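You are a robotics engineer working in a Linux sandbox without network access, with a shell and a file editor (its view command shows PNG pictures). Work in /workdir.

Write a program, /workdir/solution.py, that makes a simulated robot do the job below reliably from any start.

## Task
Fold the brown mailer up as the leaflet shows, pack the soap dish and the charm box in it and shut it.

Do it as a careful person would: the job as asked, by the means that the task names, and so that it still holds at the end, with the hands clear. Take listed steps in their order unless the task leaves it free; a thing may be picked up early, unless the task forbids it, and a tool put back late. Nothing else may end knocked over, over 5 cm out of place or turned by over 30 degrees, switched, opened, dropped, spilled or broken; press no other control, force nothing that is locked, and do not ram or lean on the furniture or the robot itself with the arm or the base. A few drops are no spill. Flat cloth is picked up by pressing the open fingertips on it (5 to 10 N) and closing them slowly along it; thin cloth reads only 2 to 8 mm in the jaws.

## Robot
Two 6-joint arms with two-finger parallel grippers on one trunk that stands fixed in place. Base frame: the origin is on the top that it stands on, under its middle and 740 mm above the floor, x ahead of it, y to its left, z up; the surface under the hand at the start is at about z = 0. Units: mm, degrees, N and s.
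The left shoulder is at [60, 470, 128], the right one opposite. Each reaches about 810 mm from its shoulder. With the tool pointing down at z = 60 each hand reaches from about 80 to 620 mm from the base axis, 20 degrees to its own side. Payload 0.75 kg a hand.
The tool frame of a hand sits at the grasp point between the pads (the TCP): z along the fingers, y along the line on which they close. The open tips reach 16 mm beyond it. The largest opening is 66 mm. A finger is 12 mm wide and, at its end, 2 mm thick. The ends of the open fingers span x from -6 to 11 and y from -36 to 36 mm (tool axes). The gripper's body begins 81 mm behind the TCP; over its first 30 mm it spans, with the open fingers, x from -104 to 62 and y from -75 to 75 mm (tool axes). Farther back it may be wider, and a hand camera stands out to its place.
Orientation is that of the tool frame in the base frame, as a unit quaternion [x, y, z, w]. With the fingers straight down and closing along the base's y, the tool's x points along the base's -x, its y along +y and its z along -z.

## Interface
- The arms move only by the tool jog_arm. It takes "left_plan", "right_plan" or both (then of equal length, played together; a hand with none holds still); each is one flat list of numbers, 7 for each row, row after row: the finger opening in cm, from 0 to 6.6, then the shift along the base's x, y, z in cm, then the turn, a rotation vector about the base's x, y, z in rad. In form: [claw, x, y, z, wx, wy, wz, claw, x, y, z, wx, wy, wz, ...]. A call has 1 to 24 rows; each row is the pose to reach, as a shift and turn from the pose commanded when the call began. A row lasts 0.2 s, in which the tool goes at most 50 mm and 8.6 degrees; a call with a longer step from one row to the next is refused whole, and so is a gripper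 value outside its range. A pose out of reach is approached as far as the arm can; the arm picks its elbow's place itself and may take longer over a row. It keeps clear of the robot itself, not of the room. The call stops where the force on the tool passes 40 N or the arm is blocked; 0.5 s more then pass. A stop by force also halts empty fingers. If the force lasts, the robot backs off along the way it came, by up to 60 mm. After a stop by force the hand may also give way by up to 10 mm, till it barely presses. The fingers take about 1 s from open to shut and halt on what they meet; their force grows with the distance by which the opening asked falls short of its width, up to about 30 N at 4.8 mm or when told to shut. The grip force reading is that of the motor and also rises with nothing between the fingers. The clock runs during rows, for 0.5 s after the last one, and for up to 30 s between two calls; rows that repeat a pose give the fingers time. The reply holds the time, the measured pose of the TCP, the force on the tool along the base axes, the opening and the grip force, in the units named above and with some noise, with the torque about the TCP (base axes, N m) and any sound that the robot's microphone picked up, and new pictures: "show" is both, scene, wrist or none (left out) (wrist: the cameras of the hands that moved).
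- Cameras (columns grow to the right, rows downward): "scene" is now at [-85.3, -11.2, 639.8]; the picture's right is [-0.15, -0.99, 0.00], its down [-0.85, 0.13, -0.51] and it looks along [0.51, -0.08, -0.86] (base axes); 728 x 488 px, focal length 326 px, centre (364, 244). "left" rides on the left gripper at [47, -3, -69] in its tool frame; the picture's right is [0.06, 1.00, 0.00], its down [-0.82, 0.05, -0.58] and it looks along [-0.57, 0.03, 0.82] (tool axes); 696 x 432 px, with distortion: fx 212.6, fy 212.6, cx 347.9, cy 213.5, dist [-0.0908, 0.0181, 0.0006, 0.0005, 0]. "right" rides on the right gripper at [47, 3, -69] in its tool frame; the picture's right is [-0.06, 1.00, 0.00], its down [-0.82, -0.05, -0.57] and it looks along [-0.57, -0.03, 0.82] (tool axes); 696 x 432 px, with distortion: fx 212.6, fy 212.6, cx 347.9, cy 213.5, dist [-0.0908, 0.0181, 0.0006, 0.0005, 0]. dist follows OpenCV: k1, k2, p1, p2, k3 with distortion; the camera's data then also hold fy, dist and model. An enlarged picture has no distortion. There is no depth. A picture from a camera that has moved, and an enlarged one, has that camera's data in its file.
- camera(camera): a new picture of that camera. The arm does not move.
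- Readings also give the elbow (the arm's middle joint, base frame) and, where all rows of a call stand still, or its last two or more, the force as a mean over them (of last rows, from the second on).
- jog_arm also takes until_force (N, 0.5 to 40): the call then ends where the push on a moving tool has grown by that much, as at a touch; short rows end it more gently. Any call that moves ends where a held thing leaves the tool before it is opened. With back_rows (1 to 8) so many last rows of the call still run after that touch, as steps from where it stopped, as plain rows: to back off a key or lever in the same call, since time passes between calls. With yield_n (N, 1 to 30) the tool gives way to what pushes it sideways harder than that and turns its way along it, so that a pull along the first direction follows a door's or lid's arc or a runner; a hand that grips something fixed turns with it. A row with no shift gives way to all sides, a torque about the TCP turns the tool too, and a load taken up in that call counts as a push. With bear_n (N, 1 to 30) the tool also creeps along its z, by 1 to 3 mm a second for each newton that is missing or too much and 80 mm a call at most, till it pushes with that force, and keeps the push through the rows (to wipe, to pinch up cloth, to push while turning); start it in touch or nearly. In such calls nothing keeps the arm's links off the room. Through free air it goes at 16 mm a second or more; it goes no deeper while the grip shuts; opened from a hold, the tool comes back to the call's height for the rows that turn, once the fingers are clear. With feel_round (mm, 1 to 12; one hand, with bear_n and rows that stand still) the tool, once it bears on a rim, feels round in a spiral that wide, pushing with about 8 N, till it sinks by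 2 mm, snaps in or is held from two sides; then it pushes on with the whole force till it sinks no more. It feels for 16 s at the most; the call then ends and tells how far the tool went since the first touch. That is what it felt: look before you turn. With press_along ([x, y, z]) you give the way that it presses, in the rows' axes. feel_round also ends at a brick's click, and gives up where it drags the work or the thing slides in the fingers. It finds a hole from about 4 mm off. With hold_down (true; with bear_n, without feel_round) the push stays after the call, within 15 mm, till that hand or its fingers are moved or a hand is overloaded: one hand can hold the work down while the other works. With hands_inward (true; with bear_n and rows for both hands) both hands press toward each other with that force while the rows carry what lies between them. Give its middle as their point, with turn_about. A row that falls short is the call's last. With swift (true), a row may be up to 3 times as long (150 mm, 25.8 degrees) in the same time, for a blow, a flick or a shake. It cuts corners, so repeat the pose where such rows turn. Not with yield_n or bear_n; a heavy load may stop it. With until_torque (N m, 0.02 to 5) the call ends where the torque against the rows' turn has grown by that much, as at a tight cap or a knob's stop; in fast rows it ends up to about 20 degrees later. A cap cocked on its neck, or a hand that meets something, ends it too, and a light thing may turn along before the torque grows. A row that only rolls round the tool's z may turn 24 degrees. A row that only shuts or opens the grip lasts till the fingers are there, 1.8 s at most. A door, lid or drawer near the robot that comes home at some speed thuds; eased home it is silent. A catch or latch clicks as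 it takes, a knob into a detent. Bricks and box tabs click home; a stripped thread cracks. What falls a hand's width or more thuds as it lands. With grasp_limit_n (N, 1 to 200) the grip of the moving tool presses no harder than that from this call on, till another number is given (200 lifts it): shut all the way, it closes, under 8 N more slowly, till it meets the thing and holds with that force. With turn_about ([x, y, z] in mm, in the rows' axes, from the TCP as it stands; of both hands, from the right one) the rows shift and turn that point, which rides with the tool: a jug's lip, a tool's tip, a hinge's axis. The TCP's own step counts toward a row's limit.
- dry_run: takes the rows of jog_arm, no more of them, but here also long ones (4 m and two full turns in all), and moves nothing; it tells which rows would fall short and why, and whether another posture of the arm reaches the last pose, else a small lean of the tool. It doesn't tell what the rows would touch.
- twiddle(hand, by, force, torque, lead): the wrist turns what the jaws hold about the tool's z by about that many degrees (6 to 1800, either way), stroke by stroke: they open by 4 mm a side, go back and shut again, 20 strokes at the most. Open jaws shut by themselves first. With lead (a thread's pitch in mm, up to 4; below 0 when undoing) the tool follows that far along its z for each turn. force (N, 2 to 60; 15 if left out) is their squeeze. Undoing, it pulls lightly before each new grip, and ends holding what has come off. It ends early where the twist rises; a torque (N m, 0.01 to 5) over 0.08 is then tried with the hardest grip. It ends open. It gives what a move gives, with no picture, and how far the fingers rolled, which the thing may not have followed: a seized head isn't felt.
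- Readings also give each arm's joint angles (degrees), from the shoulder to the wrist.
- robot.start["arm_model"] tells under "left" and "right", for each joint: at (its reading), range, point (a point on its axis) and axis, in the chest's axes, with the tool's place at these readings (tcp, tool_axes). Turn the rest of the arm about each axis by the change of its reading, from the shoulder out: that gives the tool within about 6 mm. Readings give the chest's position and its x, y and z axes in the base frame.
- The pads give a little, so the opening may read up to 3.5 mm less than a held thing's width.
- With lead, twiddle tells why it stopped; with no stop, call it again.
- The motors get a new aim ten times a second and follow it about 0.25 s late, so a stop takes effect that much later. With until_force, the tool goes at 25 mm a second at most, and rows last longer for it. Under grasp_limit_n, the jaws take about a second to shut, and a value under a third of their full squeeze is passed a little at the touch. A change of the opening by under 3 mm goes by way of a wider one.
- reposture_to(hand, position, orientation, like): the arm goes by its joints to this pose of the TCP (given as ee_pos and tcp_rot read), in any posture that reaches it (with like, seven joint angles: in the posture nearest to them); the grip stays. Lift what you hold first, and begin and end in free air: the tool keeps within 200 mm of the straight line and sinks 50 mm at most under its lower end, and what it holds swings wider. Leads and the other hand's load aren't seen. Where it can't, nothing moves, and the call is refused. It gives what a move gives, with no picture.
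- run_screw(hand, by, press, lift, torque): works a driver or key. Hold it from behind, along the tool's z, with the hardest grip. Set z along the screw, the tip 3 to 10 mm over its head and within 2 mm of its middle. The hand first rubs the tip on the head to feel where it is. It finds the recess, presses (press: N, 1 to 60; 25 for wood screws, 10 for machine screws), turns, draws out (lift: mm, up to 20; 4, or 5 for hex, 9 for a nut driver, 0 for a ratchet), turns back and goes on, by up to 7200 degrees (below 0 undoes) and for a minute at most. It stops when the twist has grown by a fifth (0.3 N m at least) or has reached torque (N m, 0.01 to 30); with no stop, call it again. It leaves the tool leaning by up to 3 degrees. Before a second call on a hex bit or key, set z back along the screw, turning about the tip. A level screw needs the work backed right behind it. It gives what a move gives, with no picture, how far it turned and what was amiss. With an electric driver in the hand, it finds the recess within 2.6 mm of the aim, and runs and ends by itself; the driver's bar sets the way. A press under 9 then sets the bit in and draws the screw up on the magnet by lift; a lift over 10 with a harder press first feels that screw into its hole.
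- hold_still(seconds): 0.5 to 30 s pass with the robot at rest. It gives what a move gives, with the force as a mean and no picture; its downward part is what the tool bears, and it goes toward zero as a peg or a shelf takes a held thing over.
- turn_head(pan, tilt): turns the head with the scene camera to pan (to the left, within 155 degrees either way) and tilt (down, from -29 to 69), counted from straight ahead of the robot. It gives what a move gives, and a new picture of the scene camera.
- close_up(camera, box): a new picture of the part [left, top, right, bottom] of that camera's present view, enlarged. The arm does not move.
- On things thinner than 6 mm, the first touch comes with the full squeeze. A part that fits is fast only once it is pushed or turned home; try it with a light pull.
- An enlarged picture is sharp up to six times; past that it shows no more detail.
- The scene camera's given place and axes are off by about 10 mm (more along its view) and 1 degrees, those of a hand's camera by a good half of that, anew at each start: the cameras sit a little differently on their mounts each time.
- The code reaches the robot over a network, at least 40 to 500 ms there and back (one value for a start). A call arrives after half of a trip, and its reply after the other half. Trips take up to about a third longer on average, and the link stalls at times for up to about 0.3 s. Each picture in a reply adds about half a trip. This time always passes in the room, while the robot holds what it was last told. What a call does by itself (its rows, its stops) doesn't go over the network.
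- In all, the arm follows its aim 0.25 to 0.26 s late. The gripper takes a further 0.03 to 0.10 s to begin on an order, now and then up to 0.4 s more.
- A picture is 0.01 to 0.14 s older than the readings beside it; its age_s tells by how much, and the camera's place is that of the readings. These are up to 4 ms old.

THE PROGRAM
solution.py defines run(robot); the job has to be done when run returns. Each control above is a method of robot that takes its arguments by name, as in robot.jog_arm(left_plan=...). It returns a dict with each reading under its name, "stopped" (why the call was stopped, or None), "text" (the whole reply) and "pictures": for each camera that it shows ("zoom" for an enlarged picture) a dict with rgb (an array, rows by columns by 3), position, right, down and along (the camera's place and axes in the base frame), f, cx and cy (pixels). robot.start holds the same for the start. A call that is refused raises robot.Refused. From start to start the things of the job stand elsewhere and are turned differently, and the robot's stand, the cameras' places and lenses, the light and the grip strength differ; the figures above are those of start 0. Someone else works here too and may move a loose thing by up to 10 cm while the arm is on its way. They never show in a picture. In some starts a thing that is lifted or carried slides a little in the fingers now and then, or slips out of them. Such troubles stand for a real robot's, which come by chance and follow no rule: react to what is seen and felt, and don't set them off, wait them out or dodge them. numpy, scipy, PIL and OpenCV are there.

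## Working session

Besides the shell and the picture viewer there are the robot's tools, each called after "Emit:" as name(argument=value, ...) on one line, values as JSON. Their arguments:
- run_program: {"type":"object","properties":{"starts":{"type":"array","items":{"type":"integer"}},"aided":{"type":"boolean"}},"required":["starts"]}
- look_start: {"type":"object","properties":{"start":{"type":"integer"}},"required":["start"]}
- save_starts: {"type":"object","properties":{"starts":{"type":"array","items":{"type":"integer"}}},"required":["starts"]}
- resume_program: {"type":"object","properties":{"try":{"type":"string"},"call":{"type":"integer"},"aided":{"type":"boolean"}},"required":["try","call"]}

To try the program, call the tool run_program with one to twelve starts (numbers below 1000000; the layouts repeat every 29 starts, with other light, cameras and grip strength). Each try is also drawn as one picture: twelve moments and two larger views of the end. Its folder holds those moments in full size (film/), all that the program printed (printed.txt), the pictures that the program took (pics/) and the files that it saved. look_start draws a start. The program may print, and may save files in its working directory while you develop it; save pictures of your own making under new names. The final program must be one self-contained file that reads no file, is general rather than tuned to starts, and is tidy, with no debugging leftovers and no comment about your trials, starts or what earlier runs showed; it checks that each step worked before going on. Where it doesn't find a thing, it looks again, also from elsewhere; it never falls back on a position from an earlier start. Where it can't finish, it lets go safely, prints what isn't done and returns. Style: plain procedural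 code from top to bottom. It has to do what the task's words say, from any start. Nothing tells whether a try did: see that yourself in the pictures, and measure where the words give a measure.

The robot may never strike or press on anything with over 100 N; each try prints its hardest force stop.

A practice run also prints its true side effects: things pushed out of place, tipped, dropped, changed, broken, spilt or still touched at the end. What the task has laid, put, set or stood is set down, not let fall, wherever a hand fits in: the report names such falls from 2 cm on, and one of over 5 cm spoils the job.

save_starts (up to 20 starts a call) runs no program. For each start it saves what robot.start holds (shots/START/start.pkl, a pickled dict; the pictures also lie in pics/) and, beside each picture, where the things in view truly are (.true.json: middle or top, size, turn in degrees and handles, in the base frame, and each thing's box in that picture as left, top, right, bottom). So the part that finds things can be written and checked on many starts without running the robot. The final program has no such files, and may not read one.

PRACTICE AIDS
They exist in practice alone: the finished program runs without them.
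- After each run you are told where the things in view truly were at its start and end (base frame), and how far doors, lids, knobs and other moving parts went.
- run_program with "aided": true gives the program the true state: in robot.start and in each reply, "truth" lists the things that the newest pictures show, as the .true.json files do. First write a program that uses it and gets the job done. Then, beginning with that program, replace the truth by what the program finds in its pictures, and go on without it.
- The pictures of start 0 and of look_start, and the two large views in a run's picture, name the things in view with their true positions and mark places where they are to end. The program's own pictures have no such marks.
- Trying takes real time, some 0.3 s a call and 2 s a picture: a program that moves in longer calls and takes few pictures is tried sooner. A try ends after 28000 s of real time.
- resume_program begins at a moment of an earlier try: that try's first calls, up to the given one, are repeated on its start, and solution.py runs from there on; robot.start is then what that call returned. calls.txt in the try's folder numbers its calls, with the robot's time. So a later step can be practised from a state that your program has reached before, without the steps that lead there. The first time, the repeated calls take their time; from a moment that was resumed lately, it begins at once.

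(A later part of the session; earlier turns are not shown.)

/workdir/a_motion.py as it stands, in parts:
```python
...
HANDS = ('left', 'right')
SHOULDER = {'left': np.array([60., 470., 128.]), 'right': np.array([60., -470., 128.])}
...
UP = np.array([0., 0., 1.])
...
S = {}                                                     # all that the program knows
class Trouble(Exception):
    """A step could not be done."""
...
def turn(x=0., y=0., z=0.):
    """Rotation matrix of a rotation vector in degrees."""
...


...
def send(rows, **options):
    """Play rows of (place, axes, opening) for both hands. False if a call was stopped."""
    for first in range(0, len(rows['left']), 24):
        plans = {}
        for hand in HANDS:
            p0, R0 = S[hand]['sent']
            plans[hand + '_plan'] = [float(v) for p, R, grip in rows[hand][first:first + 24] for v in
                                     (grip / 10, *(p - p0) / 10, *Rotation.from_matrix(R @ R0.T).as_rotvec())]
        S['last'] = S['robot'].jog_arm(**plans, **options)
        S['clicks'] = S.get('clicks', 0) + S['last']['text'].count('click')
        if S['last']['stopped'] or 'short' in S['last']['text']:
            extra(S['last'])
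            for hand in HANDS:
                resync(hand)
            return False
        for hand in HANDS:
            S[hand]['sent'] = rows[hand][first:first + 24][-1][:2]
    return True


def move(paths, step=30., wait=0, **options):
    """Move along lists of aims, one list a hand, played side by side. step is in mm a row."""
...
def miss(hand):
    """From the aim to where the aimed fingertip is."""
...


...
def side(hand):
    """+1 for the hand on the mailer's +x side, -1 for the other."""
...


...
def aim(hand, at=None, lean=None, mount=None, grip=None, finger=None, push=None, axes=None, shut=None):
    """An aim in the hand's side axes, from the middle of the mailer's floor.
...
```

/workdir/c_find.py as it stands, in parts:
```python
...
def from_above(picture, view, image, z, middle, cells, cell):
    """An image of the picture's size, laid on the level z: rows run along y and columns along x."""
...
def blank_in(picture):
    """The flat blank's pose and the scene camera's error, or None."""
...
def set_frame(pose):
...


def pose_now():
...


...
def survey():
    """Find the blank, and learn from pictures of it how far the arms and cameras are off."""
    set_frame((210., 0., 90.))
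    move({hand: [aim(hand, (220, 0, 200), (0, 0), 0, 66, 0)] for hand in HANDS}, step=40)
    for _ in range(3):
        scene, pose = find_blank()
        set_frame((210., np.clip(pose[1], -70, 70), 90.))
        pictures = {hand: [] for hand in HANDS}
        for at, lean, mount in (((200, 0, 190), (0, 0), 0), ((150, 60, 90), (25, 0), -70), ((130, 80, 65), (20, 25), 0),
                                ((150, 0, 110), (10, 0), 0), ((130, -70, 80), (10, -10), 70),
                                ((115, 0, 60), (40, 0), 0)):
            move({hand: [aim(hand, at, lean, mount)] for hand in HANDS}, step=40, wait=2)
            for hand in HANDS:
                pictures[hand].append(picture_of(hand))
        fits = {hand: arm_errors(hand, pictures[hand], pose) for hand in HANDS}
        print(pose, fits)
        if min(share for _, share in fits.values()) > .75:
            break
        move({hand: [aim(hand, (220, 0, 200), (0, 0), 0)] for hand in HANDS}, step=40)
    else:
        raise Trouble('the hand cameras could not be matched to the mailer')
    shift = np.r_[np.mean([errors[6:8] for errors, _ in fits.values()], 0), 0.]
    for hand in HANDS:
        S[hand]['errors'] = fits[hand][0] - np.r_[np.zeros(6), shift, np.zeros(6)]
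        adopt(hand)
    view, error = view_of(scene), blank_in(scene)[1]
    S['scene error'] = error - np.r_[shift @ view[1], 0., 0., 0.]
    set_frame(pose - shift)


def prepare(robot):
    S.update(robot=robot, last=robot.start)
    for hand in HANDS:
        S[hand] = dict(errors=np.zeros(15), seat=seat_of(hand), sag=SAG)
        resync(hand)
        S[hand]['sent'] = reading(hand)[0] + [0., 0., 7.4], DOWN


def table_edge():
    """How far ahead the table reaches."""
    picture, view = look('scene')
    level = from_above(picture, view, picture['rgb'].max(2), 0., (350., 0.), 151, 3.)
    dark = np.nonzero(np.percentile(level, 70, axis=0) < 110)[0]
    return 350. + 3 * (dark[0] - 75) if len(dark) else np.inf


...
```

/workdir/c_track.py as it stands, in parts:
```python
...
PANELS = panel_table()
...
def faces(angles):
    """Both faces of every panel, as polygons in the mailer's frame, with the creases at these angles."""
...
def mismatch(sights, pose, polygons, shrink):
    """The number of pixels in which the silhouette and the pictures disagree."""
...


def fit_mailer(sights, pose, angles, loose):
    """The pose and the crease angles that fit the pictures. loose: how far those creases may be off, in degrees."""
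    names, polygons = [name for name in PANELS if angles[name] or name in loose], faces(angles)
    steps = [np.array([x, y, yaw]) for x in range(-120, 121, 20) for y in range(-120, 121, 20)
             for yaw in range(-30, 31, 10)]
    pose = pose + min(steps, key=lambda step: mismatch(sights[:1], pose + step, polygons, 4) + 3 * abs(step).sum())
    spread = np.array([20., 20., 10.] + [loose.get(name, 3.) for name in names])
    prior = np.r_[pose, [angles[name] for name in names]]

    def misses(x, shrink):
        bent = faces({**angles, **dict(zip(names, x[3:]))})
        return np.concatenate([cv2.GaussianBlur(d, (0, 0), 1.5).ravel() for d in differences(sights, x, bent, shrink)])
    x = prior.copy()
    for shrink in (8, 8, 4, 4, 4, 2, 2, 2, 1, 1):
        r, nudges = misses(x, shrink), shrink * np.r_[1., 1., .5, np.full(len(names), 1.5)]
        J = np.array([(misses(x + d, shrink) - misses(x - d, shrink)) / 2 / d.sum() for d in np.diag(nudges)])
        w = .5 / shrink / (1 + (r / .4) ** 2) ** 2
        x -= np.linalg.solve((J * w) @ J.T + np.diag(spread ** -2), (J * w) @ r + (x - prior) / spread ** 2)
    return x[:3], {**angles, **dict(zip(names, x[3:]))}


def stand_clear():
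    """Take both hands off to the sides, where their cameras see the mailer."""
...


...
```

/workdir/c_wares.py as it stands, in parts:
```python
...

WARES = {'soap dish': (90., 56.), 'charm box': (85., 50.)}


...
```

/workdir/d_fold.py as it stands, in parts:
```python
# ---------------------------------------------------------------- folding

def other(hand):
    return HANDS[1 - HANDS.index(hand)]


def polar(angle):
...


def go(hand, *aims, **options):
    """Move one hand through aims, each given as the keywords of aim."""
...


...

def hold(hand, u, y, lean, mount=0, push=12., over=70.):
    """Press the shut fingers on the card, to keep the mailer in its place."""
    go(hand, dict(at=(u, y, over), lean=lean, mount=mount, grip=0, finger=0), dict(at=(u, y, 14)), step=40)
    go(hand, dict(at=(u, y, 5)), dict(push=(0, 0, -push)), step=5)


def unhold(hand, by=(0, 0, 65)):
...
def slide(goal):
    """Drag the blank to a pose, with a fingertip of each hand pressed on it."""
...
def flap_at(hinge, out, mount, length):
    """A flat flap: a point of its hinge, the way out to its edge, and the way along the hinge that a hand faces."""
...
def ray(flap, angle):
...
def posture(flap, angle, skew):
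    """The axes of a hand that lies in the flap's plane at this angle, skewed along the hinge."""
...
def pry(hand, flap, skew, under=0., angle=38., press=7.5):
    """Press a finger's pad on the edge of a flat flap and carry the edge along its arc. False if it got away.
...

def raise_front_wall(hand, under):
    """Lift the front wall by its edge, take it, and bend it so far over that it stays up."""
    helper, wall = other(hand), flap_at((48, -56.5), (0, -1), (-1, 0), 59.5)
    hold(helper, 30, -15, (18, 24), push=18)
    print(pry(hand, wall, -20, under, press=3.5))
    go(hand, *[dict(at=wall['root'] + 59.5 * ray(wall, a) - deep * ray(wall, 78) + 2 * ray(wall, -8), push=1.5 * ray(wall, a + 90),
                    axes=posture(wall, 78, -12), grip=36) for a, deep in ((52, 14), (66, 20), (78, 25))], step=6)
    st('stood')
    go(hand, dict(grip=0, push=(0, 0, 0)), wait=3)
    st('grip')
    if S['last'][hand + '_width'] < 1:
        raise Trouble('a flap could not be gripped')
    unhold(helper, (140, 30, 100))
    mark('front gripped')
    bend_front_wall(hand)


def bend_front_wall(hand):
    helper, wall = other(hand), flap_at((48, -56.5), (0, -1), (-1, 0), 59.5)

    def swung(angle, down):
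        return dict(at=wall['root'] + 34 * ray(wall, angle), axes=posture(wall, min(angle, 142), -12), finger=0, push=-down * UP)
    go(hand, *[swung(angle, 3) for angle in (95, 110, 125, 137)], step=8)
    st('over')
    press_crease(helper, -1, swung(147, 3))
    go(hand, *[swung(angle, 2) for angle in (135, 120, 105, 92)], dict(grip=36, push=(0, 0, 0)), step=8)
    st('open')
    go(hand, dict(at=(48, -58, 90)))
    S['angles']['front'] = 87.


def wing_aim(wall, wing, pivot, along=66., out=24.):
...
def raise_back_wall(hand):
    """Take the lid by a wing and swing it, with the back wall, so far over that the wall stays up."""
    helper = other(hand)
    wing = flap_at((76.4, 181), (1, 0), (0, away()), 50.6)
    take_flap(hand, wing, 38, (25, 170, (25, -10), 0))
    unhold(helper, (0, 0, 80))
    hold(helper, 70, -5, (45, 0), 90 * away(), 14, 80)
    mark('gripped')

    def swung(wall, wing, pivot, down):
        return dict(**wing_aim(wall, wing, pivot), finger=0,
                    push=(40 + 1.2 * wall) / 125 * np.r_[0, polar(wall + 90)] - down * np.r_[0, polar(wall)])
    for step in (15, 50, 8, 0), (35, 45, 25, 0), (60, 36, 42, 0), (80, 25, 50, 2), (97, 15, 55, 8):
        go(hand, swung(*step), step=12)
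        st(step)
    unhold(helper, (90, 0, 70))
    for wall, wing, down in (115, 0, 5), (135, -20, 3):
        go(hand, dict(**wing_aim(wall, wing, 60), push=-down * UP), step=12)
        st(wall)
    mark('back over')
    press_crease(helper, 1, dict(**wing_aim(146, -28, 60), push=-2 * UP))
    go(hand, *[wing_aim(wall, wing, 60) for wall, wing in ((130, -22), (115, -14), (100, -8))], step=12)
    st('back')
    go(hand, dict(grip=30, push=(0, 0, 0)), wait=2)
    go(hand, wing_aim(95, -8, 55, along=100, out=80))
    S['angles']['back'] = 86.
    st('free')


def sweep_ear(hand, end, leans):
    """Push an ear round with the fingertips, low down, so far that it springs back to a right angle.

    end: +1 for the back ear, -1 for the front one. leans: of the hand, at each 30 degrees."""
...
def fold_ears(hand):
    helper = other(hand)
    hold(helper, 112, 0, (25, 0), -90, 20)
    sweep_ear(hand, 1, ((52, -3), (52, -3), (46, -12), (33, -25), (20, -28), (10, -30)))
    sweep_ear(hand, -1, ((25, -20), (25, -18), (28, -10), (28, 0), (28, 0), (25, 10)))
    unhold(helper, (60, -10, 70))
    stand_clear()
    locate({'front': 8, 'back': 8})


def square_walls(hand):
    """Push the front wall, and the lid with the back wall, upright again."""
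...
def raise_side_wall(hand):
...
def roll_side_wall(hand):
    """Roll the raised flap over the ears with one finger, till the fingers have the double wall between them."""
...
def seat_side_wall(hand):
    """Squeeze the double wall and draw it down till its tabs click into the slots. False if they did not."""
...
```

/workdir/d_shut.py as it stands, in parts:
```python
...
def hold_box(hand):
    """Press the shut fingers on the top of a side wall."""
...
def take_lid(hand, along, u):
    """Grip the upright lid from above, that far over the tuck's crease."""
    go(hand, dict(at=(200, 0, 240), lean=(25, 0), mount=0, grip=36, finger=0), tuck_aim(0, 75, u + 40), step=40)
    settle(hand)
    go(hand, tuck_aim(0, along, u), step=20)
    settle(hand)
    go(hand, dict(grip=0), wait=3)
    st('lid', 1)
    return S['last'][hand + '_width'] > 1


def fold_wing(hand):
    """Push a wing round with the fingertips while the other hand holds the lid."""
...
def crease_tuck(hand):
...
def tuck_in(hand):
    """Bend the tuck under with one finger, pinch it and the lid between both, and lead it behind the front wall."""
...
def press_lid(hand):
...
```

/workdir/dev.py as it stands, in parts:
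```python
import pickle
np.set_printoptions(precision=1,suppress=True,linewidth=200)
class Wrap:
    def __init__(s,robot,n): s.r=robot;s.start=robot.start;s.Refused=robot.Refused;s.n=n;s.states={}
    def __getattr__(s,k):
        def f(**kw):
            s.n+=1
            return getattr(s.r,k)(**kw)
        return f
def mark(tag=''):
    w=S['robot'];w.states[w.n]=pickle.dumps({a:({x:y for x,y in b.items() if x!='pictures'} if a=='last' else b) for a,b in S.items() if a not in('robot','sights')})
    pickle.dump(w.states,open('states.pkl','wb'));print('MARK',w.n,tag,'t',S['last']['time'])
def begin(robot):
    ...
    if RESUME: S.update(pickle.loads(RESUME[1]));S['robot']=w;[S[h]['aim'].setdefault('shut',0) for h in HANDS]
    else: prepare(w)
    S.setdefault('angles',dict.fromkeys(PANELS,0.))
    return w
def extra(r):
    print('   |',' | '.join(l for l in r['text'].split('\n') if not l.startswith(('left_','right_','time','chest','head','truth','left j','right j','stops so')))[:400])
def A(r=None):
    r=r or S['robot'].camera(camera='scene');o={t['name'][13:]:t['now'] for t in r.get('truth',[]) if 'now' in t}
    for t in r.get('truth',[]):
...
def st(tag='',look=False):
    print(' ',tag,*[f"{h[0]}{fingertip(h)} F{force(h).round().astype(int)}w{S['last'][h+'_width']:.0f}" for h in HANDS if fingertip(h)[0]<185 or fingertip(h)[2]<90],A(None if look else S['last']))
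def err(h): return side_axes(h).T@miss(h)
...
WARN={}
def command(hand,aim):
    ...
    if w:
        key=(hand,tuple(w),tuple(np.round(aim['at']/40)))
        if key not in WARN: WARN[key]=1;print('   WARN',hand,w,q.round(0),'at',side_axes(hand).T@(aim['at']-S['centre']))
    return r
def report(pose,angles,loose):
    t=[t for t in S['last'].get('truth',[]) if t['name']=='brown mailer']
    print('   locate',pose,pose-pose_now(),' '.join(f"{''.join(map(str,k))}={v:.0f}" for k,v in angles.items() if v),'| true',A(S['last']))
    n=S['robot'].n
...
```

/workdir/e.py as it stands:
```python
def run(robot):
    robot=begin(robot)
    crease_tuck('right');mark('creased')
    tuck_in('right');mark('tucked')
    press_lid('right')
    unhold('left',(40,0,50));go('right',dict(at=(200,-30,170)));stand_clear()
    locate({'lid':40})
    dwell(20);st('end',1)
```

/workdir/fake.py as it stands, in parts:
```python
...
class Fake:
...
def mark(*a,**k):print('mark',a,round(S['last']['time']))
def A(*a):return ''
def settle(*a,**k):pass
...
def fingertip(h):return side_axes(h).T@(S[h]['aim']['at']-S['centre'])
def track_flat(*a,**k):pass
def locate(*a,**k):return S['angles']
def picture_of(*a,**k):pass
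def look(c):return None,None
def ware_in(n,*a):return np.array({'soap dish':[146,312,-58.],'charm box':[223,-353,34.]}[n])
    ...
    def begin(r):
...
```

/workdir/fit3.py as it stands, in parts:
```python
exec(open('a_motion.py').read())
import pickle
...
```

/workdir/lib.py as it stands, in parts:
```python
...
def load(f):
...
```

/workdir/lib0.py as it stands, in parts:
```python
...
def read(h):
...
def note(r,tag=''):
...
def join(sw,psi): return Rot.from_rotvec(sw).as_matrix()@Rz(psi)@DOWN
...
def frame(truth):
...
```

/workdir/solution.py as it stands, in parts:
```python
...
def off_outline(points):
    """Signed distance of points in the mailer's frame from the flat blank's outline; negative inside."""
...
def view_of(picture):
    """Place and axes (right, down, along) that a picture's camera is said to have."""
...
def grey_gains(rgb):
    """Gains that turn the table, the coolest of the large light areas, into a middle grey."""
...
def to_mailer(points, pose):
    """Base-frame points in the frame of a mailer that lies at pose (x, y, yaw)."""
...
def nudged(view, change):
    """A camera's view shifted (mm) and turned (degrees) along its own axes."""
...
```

```bash
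cd /workdir && mkdir -p old && cp [a-d]_*.py dev.py mk.py fake.py old/ && python3 - <<'E'
import re
# ---- c_find
s=open('c_find.py').read()
s=s[:s.index('\n\ndef track_flat')]
s=s.replace("        print(pose, fits)\n","        note(pose, fits)\n")
s=s.replace("S.update(robot=robot, last=robot.start)","S.update(robot=robot, last=robot.start, clicks=0, angles=dict.fromkeys(PANELS, 0.))")
open('c_find.py','w').write(s)
# ---- a_motion
s=open('a_motion.py').read()
s=s.replace("S['clicks'] = S.get('clicks', 0) + S['last']['text'].count('click')","S['clicks'] += S['last']['text'].count('click')")
open('a_motion.py','w').write(s)
# ---- c_track
s=open('c_track.py').read()
s=s.replace('''    spread = np.array([20., 20., 10.] + [loose.get(name, 3.) for name in names])
''','''    for name in loose:
        if loose[name] > 20:
            angles = min(({**angles, name: angle} for angle in np.arange(0., 111., 10.)),
                         key=lambda bent: mismatch(sights, pose, faces(bent), 4))
    spread = np.array([20., 20., 10.] + [loose.get(name, 3.) for name in names])
''')
open('c_track.py','w').write(s)
# ---- c_wares
s=open('c_wares.py').read()
s=s.replace("""WARES = {'soap dish': (90., 56.), 'charm box': (85., 50.)}
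""","""WARES = {'soap dish': np.array([90., 56.]), 'charm box': np.array([85., 50.])}
TOPS = {'soap dish': 4., 'charm box': 17.}                 # the height at which a finger meets their middles
""")
open('c_wares.py','w').write(s)
E
cat > d_pack.py <<'E'
# ---------------------------------------------------------------- moving the two things

def over(place, z, roll, grip, push=0.):
    """An aim in the base frame. roll: the way that the tool's -x points, and that the hand leans."""
    return dict(at=np.r_[place[:2], z], roll=roll, swing=np.cross(UP, np.r_[20 * polar(roll), 0.]), grip=grip, finger=0,
                push=-push * UP, shut=0)


def hand_for(place):
    return 'left' if place[1] > 0 else 'right'


def bearing(place):
    """Direction and distance of a place from the nearer shoulder."""
    x, y = place[:2] - SHOULDER[hand_for(place)][:2]
    return np.degrees(np.arctan2(y, x)), np.hypot(x, y)


def find_ware(name):
    """Look for a thing on the table: with the scene camera, turning the head if need be, and with the hands' cameras."""
    for pan in (0, 30, -30):
        for camera in ('scene',) + HANDS:
            if camera == 'scene' and pan:
                S['robot'].turn_head(pan=pan, tilt=66)
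            place = ware_in(name, *look(camera))
            if camera == 'scene' and pan:
                S['robot'].turn_head(pan=0, tilt=66)
            if place is not None:
                return place
        move({hand: [aim(hand, (300, 60 + 2 * pan, 200), (0, 0), -90, 66, 0)] for hand in HANDS}, step=40, wait=1)
    raise Trouble(f'the {name} was not found')


def hover(name, place):
    """Bring the nearer hand over a thing. Gives its place as the hand's camera sees it, or None."""
    hand = hand_for(place)
    for _ in range(4):
        way = bearing(place)[0]
        move({hand: [over(place[:2] + 20 * polar(way), 75, way, 66)]}, step=40, wait=1)
        seen = ware_in(name, *look(hand))
        note('   seen', name, seen, place)
        if seen is None or np.hypot(*(seen - place)[:2]) < 15:
            return seen
        place = seen


def drag(name, place, goal):
    """Slide a thing over the table with the shut fingers."""
    hand, place = hand_for(place), hover(name, place)
    if place is not None:
        z, way = TOPS[name], bearing(place)[0]
        move({hand: [over(place, 45, way, 0), over(place, z + 8, way, 0)]}, step=15)
        move({hand: [over(place, z, way, 0, 4)]}, step=5)
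        st('drag')
        move({hand: [over(goal, z, bearing(goal)[0], 0, 4)]}, step=12)
        move({hand: [over(goal, z + 8, bearing(goal)[0], 0), over(goal, 90, bearing(goal)[0], 0)]}, step=20)


def in_the_way(name, place, poses):
    """Whether a thing lies near the flat blank at any of these poses."""
    points = np.c_[np.mgrid[-1:2, -1:2].reshape(2, -1).T * WARES[name] / 2, np.zeros(9)] @ turn(z=place[2]).T
    return min(off_outline(to_mailer(points + [*place[:2], 0.], pose)[:, :2]).min() for pose in poses) < 38


def make_room(goal):
    """Slide the two things aside where they lie on the blank's way to this pose."""
    for name in WARES:
        for _ in range(3):
            place = find_ware(name)
            if not in_the_way(name, place, np.linspace(pose_now(), goal, 9)[2:]):
                break
            drag(name, place, np.array([250., np.sign(place[1]) * 350 + goal[1]]))
            stand_clear()


def pick(name, place):
    """Grip a thing across its width and lift it. False if it is not in the hand."""
    hand, (way, distance) = hand_for(place), bearing(place)
    if distance - 75 * abs(polar(place[2] - way)[1]) < 125:
        drag(name, place, place[:2] + (215 - distance) * polar(way))
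        return False
    place = hover(name, place)
    if place is None:
        return False
    roll = way / 2 + (place[2] - way / 2 + 90) % 180 - 90
    move({hand: [over(place, 60, roll, 66), over(place, 30, roll, 66)]}, step=20)
    settle(hand)
    move({hand: [over(place, 1, roll, 66, 2)]}, step=8, wait=1)
    note('   down', miss(hand))
    if miss(hand)[2] < 8:
        move({hand: [dict(at=S[hand]['aim']['at'] + (miss(hand)[2] + 2) * UP, push=np.zeros(3))]})
        move({hand: [dict(grip=WARES[name][1], shut=1)]}, wait=4)
    move({hand: [dict(at=np.r_[place[:2], 20], push=np.zeros(3))]}, step=12)
    note('   width', S['last'][hand + '_width'])
    return holding(hand, name)


def holding(hand, name):
    return abs(S['last'][hand + '_width'] - WARES[name][1] + 2) < 6


def put_in(hand, name, half):
    """Carry a thing over the side wall and set it down, tilted a little so that the fingers clear the walls.

    half: -1 for the half of the mailer that is far from this hand, +1 for the near one."""
    u = half * (WARES[name][1] / 2 + 8.5)
    go(hand, dict(at=(215, -25, 40), lean=(-12 * half, -20), mount=-90), step=25)
    if holding(hand, name):
        go(hand, dict(at=(185, -20, 95)), dict(at=(u - 15 * half, -8, 92)), step=25)
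    if not holding(hand, name):
        return
    settle(hand)
    go(hand, dict(at=(u - 8 * half, -2, 55)), dict(at=(u - 3 * half, 5, 28)), step=12)
    settle(hand, within=2)
    go(hand, dict(at=(u, 6, 10)), step=5, wait=1)
    st('set')
    go(hand, dict(grip=WARES[name][1] + 9, shut=0), wait=3)
    go(hand, dict(at=(u - 16 * half, -18, 85)), step=15)


def wares_inside(hand):
    """Where the things lie in the mailer, in its own frame."""
    go(hand, dict(at=(25, -30, 120), lean=(12, -20), mount=-90, grip=0, shut=0), wait=1)
    picture, view = look(hand)
    places = {name: ware_in(name, picture, view, 3.) for name in WARES}
    places = {name: np.r_[to_mailer(np.r_[place[:2], 0.], pose_now())[:2], (place[2] - S['yaw']) % 180 - 90]
              for name, place in places.items() if place is not None}
    note('   inside', places)
    return {name: place for name, place in places.items() if abs(place[0]) < 75 and abs(place[1]) < 50}


def pack():
    inside = {}
    for name in WARES:
        for _ in range(6):
            place = find_ware(name)
            hand = hand_for(place)
            if pick(name, place):
                put_in(hand, name, 1 if any(other[0] * side(hand) < 0 for other in inside.values()) else -1)
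                inside = wares_inside(hand)
            else:
                move({hand: [dict(grip=66., shut=0), dict(at=S[hand]['aim']['at'] + 50 * UP)]})
            stand_clear()
            locate()
            mark('packed')
            if name in inside:
                break
        else:
            raise Trouble(f'the {name} could not be put into the mailer')
E
python3 - <<'E'
s=open('/workdir/d_fold.py').read()
a=s.index('def raise_front_wall');b=s.index('def bend_front_wall')
s=s[:a]+'''def take_front_wall(hand, under):
    """Pry the flat front wall up by its edge, and grip it. False if it is not in the hand."""
    helper, wall = other(hand), flap_at((48, -56.5), (0, -1), (-1, 0), 59.5)
    hold(helper, 30, -15, (18, 24), push=18)
    pry(hand, wall, -20, under, press=3.5)
    go(hand, *[dict(at=wall['root'] + 59.5 * ray(wall, a) - deep * ray(wall, 78) + 2 * ray(wall, -8), push=1.5 * ray(wall, a + 90),
                    axes=posture(wall, 78, -12), grip=36) for a, deep in ((52, 14), (66, 20), (78, 25))], step=6)
    st('stood')
    go(hand, dict(grip=0, push=(0, 0, 0)), wait=3)
    st('grip')
    unhold(helper, (140, 30, 100))
    return gripping(hand)


def take_edge(hand, flap, angle, skew):
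    """Grip a flap that stands up at this angle. False if it is not in the hand."""
    axes = posture(flap, np.clip(angle, 55, 105), skew)
    go(hand, dict(at=flap['root'] + flap['length'] * ray(flap, angle) + 30 * axes[0], axes=axes, grip=44, finger=0))
    settle(hand)
    go(hand, dict(at=flap['root'] + (flap['length'] - 24) * ray(flap, angle)), step=12)
    go(hand, dict(grip=0), wait=3)
    st('edge grip')
    return gripping(hand)


'''+s[b:]
s=s.replace('''def hold(hand, u, y''','''def gripping(hand):
    """Whether the shut fingers have card between them."""
    return S['last'][hand + '_width'] > 1


def hold(hand, u, y''')
s=s.replace("    return S['last'][hand + '_width'] > 1\n\n\ndef take_flap","    return gripping(hand)\n\n\ndef take_flap")
s=s.replace('''    S['angles']['front'] = 87.

''','''

def raise_front_wall(hand, pose, under):
    for _ in range(6):
        if S['angles']['front'] > 35:
            taken = take_edge(hand, flap_at((48, -56.5), (0, -1), (-1, 0), 59.5), S['angles']['front'], -12)
        else:
            slide(pose)
            taken = take_front_wall(hand, under)
        mark('front gripped')
        if taken:
            bend_front_wall(hand)
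        go(hand, dict(at=fingertip(hand) + 50 * UP))
        stand_clear()
        S['angles']['front'] = locate({'front': 30})['front']
        if S['angles']['front'] > 80:
            return
    raise Trouble('the front wall would not stay up')

''')
s=s.replace('''    go(hand, dict(at=(48, -58, 90)))
''','')
s=s.replace('''    S['angles']['back'] = 86.
    st('free')
''','''    S['angles']['back'] = 86.
    st('free')
    go(hand, dict(at=(220, 40, 170)))
    stand_clear()
    if locate({'back': 30, ('wing', side(hand)): 10})['back'] < 78:
        raise Trouble('the back wall would not stay up')
''')
s=s.replace("locate({'front': 8, 'back': 8})","locate({'front': 8, 'back': 8, ('front ear', side(hand)): 30, ('back ear', side(hand)): 30})")
s+='''

def fold_side_wall(hand, first):
    raise_side_wall(hand)
    mark('side up')
    if first:
        square_walls(hand)
    roll_side_wall(hand)
    if not seat_side_wall(hand):
        raise Trouble('a side wall did not click home')
    stand_clear()
    locate()


def fold_mailer():
    edge = min(table_edge(), 400.)
    at_edge = np.array([edge - 47, 0. if edge > 360 else 118 * np.sign(S['centre'][1]), 90.])
    make_room(at_edge)
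    mark('room')
    raise_front_wall('left', at_edge, 7)
    mark('front wall')
    slide(at_edge)
    raise_back_wall('left')
    mark('back wall')
    make_room(BENCH)
    slide(BENCH)
    mark('slid')
    for hand in 'right', 'left':
        fold_ears(hand)
        mark('ears')
    for hand in HANDS:
        fold_side_wall(hand, hand == 'left')
        mark('side')
'''
s=s.replace('''# ---------------------------------------------------------------- folding
''','''# ---------------------------------------------------------------- folding

BENCH = np.array([235., 0., 90.])                          # where both hands reach all round the mailer

''',1)
open('/workdir/d_fold.py','w').write(s)
s=open('/workdir/d_shut.py').read()
s=s.replace("    return S['last'][hand + '_width'] > 1","    return gripping(hand)")
s+='''

def shut_lid():
    for hand in HANDS:
        fold_wing(hand)
        stand_clear()
        locate({('wing', side(hand)): 30, 'lid': 8})
        mark('wing')
    hold_box('left')
    crease_tuck('right')
    mark('creased')
    tuck_in('right')
    press_lid('right')
    unhold('left', (40, 0, 50))
    go('right', dict(at=(200, -30, 170)))
    stand_clear()
    S['angles']['tuck'] = 90.
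    if locate({'lid': 30})['lid'] < 82:
        raise Trouble('the lid would not stay shut')
'''
open('/workdir/d_shut.py','w').write(s)
E
cat > d_zmain.py <<'E'
# ---------------------------------------------------------------- the job

def let_go():
    """Open both hands and lift them clear."""
    move({hand: [dict(push=np.zeros(3), grip=max(S['last'][hand + '_width'], 0.) + 12, shut=0)] for hand in HANDS}, wait=3)
    move({hand: [dict(at=S[hand]['aim']['at'] + 60 * UP)] for hand in HANDS}, step=15)


def run(robot):
    robot = begin(robot)
    prepare(robot)
    try:
        survey()
        mark('surveyed')
        fold_mailer()
        pack()
        shut_lid()
        print('The mailer is folded, packed and shut.')
    except Trouble as trouble:
        st('trouble', 2)
        let_go()
        print(f'The job is not done: {trouble}.')
    st('end', 2)
E
python3 - <<'E'
s=open('/workdir/dev.py').read()
s=s.replace("import pickle\n","import pickle,time\nLOG=open('log.txt','w',buffering=1)\ndef note(*a): print(*a,file=LOG)\n",1)
s=s.replace("print('MARK'","note('MARK'").replace("print('   |'","note('   |'").replace("    print(' ',tag","    note(' ',S['robot'].n,tag").replace("print('   WARN'","note('   WARN'").replace("print('   locate'","note('   locate'")
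s=s.replace("    else: prepare(w)\n    S.setdefault('angles',dict.fromkeys(PANELS,0.))\n","")
s=s.replace("A(None if look else S['last'])","A(None if look>=PICS else S['last'])").replace("class Wrap:","PICS=2\nclass Wrap:")
s=s.replace("tag,'t',S['last']['time'])","tag,'t',S['last']['time'],time.strftime('%H:%M:%S'))")
s=s.replace("r=r or S['robot'].camera(camera='scene');","r=r or S['robot'].camera(camera='scene');r={'truth':r.get('truth') or []};")
open('/workdir/dev.py','w').write(s)
E
cat > mk.py <<'E'
# python3 mk.py            : dev build of the whole job
# python3 mk.py RUN CALL   : dev build resuming, with run() from e.py
# python3 mk.py final      : tidy build
import sys,pickle,glob,re
src=''.join(open(f).read().rstrip('\n')+'\n\n\n' for f in sorted(glob.glob('[a-d]_*.py')))
if sys.argv[1:]==['final']:
    src=''.join(l for l in src.splitlines(True) if not re.match(r'\s*(st|mark|note|extra|report)\(|\s*robot = begin',l))
    open('solution.py','w').write(src.rstrip('\n')+'\n')
elif sys.argv[1:]:
    d=glob.glob(f'runs/{int(sys.argv[1]):03d}_*')[0];n=int(sys.argv[2]);res=(n,pickle.load(open(d+'/states.pkl','rb'))[n])
    open('solution.py','w').write(f'RESUME={res!r}\n'+src+open('dev.py').read()+'\n'+open('e.py').read())
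else: open('solution.py','w').write('RESUME=None\n'+src+open('dev.py').read())
E
cat > t11.py <<'E'
import sys,glob,pickle,json
exec(''.join(open(f).read()+'\n\n' for f in sorted(glob.glob('[a-d]_*.py'))))
np.set_printoptions(precision=0,suppress=True,linewidth=200)
for n in range(29):
    st=pickle.load(open(f'shots/{n}/start.pkl','rb'));p=st['pictures']['scene'];p={**p,'rgb':p['rgb']*grey_gains(p['rgb'])}
    f=blank_in(p)
    if not f: print(n,'no');continue
    view=nudged(view_of(p),f[1]);look=lambda c:(p,view);set_frame(f[0])
    edge=table_edge();e=min(edge,400);g=np.array([e - 47, 0. if e > 360 else 118 * np.sign(S['centre'][1]), 90.])
    o=[]
    for name in WARES:
        w=ware_in(name,p,view);way,d=bearing(w)
        o.append((w,in_the_way(name,w,np.linspace(pose_now(),g,9)[2:]),in_the_way(name,w,np.linspace(g,BENCH,9)[2:]),'near'*bool(d-75*abs(polar(w[2]-way)[1])<125)))
    print(n,f[0],edge,*[' '.join(map(str,x)) for x in o],sep=' | ')
E
python3 t11.py; python3 mk.py final && python3 -c "import solution" && python3 mk.py
```

```text
0 | [  94. -140.  -97.] | inf | [ 305. -414.  176.] False False  | [179. 133.  13.] True True 
1 | [201.  22.  91.] | 368.0 | [247. 395.  34.] False False  | [  20. -191.  163.] False False 
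2 | [178.  -2.  75.] | 368.0 | [ 65. 273.  33.] False False  | [ 188. -296.  166.] False False 
3 | [216.  -3.  54.] | 371.0 | [204. 311.  29.] False False  | [ 139. -267.    4.] True True 
4 | [211. -14. 113.] | 374.0 | [181. 308. 122.] False False  | [ 237. -301.   91.] True False 
5 | [173. -24. 112.] | 359.0 | [260. 270.  72.] False True  | [ 245. -362.   73.] True True 
6 | [171.  48. -52.] | inf | [  65. -330.  138.] False False near | [150. 314.  36.] True False near
7 | [118. -40.  92.] | 317.0 | [219. 290. 100.] False True  | [  34. -338.  173.] False False near
8 | [166.  51.  62.] | 374.0 | [199. 362.  15.] False False near | [ 267. -289.   71.] True True 
9 | [175. -17.  80.] | 362.0 | [113. 323.  35.] False False near | [ 284. -227.  122.] True True 
10 | [185. -11.  80.] | 365.0 | [ 56. 233. 116.] True False  | [ 143. -275.   19.] True True 
11 | [160. -67.  62.] | 362.0 | [174. 254.  10.] False True  | [ 143. -352.   26.] False False near
12 | [193. -42.  57.] | 368.0 | [ 39. 265.  16.] False False  | [ 279. -267.  172.] True True 
13 | [207.  24. 114.] | 365.0 | [206. 341. 177.] False False  | [  78. -278.  169.] False False near
14 | [189. -51.  54.] | 368.0 | [232. 227.  13.] True True  | [ 155. -300.  161.] True False near
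15 | [159. 100. 109.] | 419.0 | [213. 426. 149.] False False  | [ 118. -321.   51.] False False 
16 | [212.  -9.  88.] | 362.0 | [144. 323. 122.] False False  | [ 220. -343.   35.] False False 
17 | [195.  44. 111.] | 368.0 | [269. 399. 125.] False False  | [ 207. -273.   14.] True True 
18 | [203.  69.  74.] | 368.0 | [140. 331. 126.] False False  | [  90. -273.   49.] False False 
19 | [231. -29.  73.] | 371.0 | [128. 199. 177.] True True  | [  83. -283.   99.] False False 
20 | [224.  15. 105.] | 368.0 | [ 26. 252. 153.] False False  | [  78. -287.   23.] False False near
21 | [169. -65.  93.] | 353.0 | [144. 311.  46.] False False near | [ 239. -400.  120.] True False near
22 | [248. -16.  77.] | 380.0 | [289. 337. 161.] False False  | [  98. -291.   88.] False False 
23 | [154.  -7.  57.] | 368.0 | [ 91. 310.  54.] False False near | [ 280. -182.  166.] True True 
24 | [170. -51.  60.] | 362.0 | [213. 258.  60.] True True  | [ 254. -346.  125.] False False 
25 | [155.  69. 104.] | 359.0 | [259. 327. 137.] True True  | [ 248. -281.  151.] False True 
26 | [203.   5. 111.] | 374.0 | [132. 317. 102.] False False  | [ 141. -300.  129.] False False near
27 | [200. -54. 116.] | 356.0 | [ 81. 328. 163.] False False near | [ 187. -326.  176.] True True 
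28 | [178. -25.  91.] | 365.0 | [200. 337.  22.] False False near | [ 118. -301.   16.] True False near
```

```bash
cd /workdir && cat > t12.py <<'E'
import sys,glob,pickle,json
exec(''.join(open(f).read()+'\n\n' for f in sorted(glob.glob('[a-d]_*.py'))))
np.set_printoptions(precision=0,suppress=True,linewidth=200)
ims=[]
for n in (7,15,16,21,0,6):
    st=pickle.load(open(f'shots/{n}/start.pkl','rb'));p=st['pictures']['scene'];p={**p,'rgb':p['rgb']*grey_gains(p['rgb'])}
    f=blank_in(p);view=nudged(view_of(p),f[1])
    im=from_above(p,view,p['rgb'],0.,(200.,0.),601,2.)
    im=np.uint8(np.clip(im,0,255)).copy()
    for x in range(0,500,100): cv2.line(im,(int(300+(x-200)/2),0),(int(300+(x-200)/2),600),(255,255,0),1)
    ims.append(np.rot90(im[:,100:500])[:, ::-1])
cv2.imwrite('v/a.png',np.vstack([np.hstack(ims[:3]),np.hstack(ims[3:])])[...,::-1])
E
python3 t12.py
```

```text
(no output)
```

View /workdir/v/a.png

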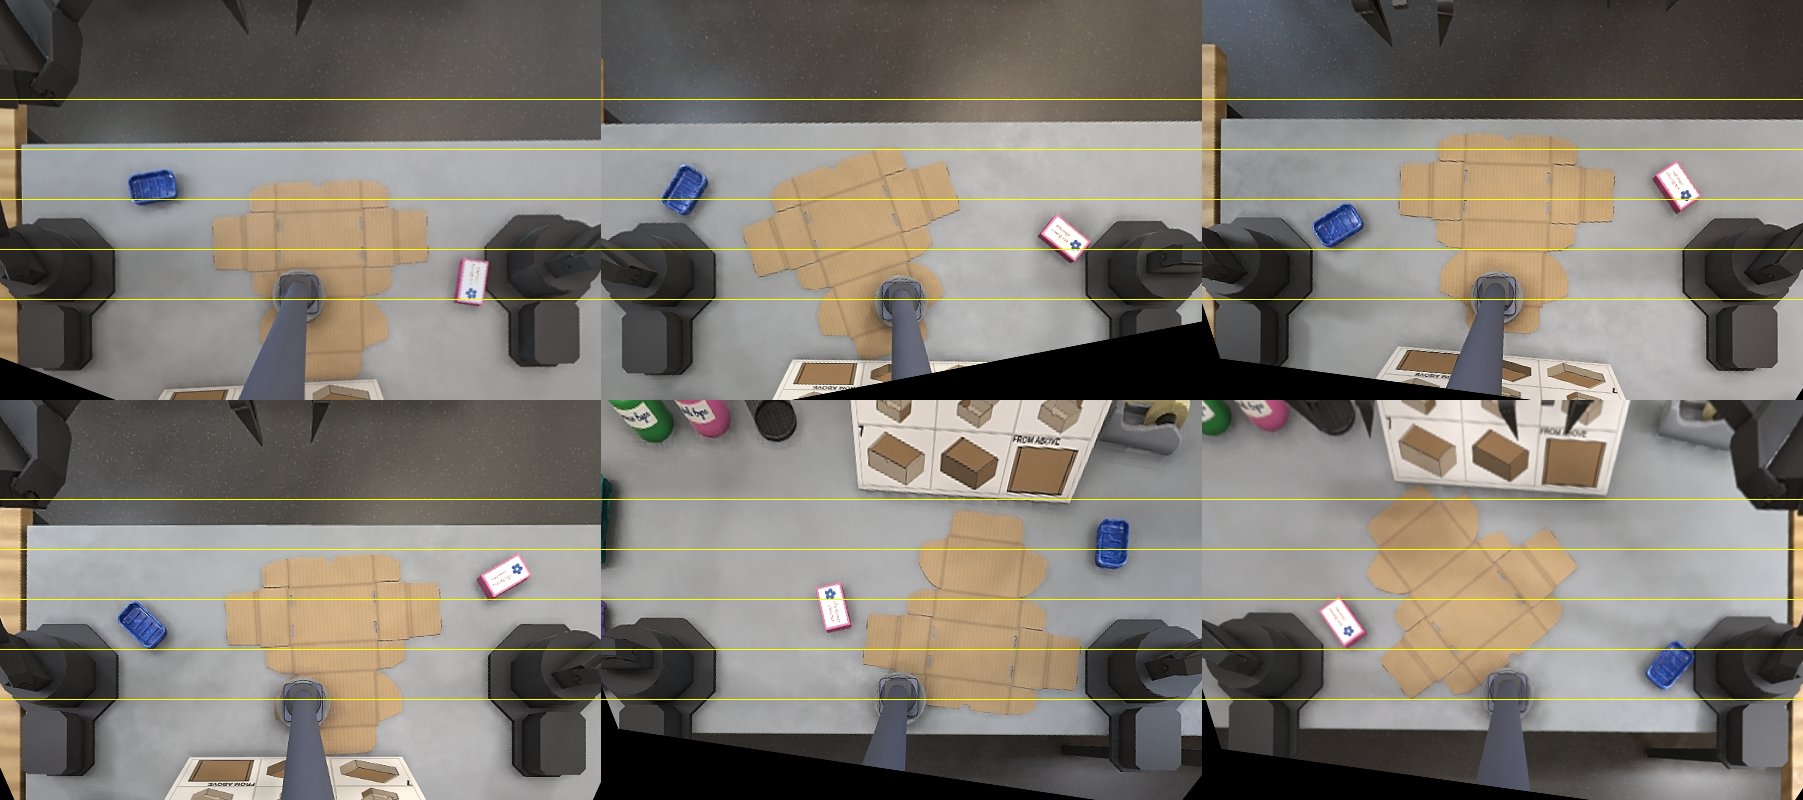

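```bash
cd /workdir && python3 - <<'E'
s=open('c_find.py').read()
a=s.index("    dark = np.nonzero(np.percentile(level")
s=s[:a]+'''    light = np.percentile(level, 70, axis=0)
    drop = light[:-4] - np.maximum(light[4:], np.roll(light, -14)[:-4])
    k = np.argmax(np.convolve(drop[:-12], [1, 1, 1], 'same'))
    return 350. + 3 * (k + 2 - 75) if drop[k] > 25 and light[k + 4] < 135 else np.inf
'''
open('c_find.py','w').write(s)
s=open('d_fold.py').read()
a=s.index('def fold_mailer')
b=s.index("    mark('back wall')")
s=s[:a]+'''def fold_mailer():
    stand_clear()
    edge = table_edge()
    note('edge', edge)
    at_edge = np.array([edge - 47, 0. if edge > 352 else 118 * np.sign(S['centre'][1]), 90.])
    make_room(at_edge)
    mark('room')
    raise_front_wall('left', at_edge, 7)
    mark('front wall')
    slide(np.array([max(edge - 47, 324.) if edge > 352 else edge - 47, at_edge[1], 90.]))
    raise_back_wall('left')
'''+s[b:]
open('d_fold.py','w').write(s)
s=open('d_pack.py').read()
s=s.replace("abs(polar(place[2] - way)[1]) < 125:","abs(polar(place[2] - way)[1]) < 100 or distance < 150:")
open('d_pack.py','w').write(s)
s=open('t11.py').read()
open('t11.py','w').write(s.replace("print(n,f[0],edge,*[' '.join(map(str,x)) for x in o],sep=' | ')","print(n,edge,end='; ')"))
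E
python3 t11.py; python3 mk.py
```

```text
0 inf; 1 365.0; 2 365.0; 3 368.0; 4 371.0; 5 359.0; 6 inf; 7 314.0; 8 374.0; 9 359.0; 10 362.0; 11 359.0; 12 368.0; 13 362.0; 14 365.0; 15 353.0; 16 362.0; 17 365.0; 18 365.0; 19 368.0; 20 365.0; 21 350.0; 22 377.0; 23 365.0; 24 359.0; 25 356.0; 26 371.0; 27 356.0; 28 365.0; 
```

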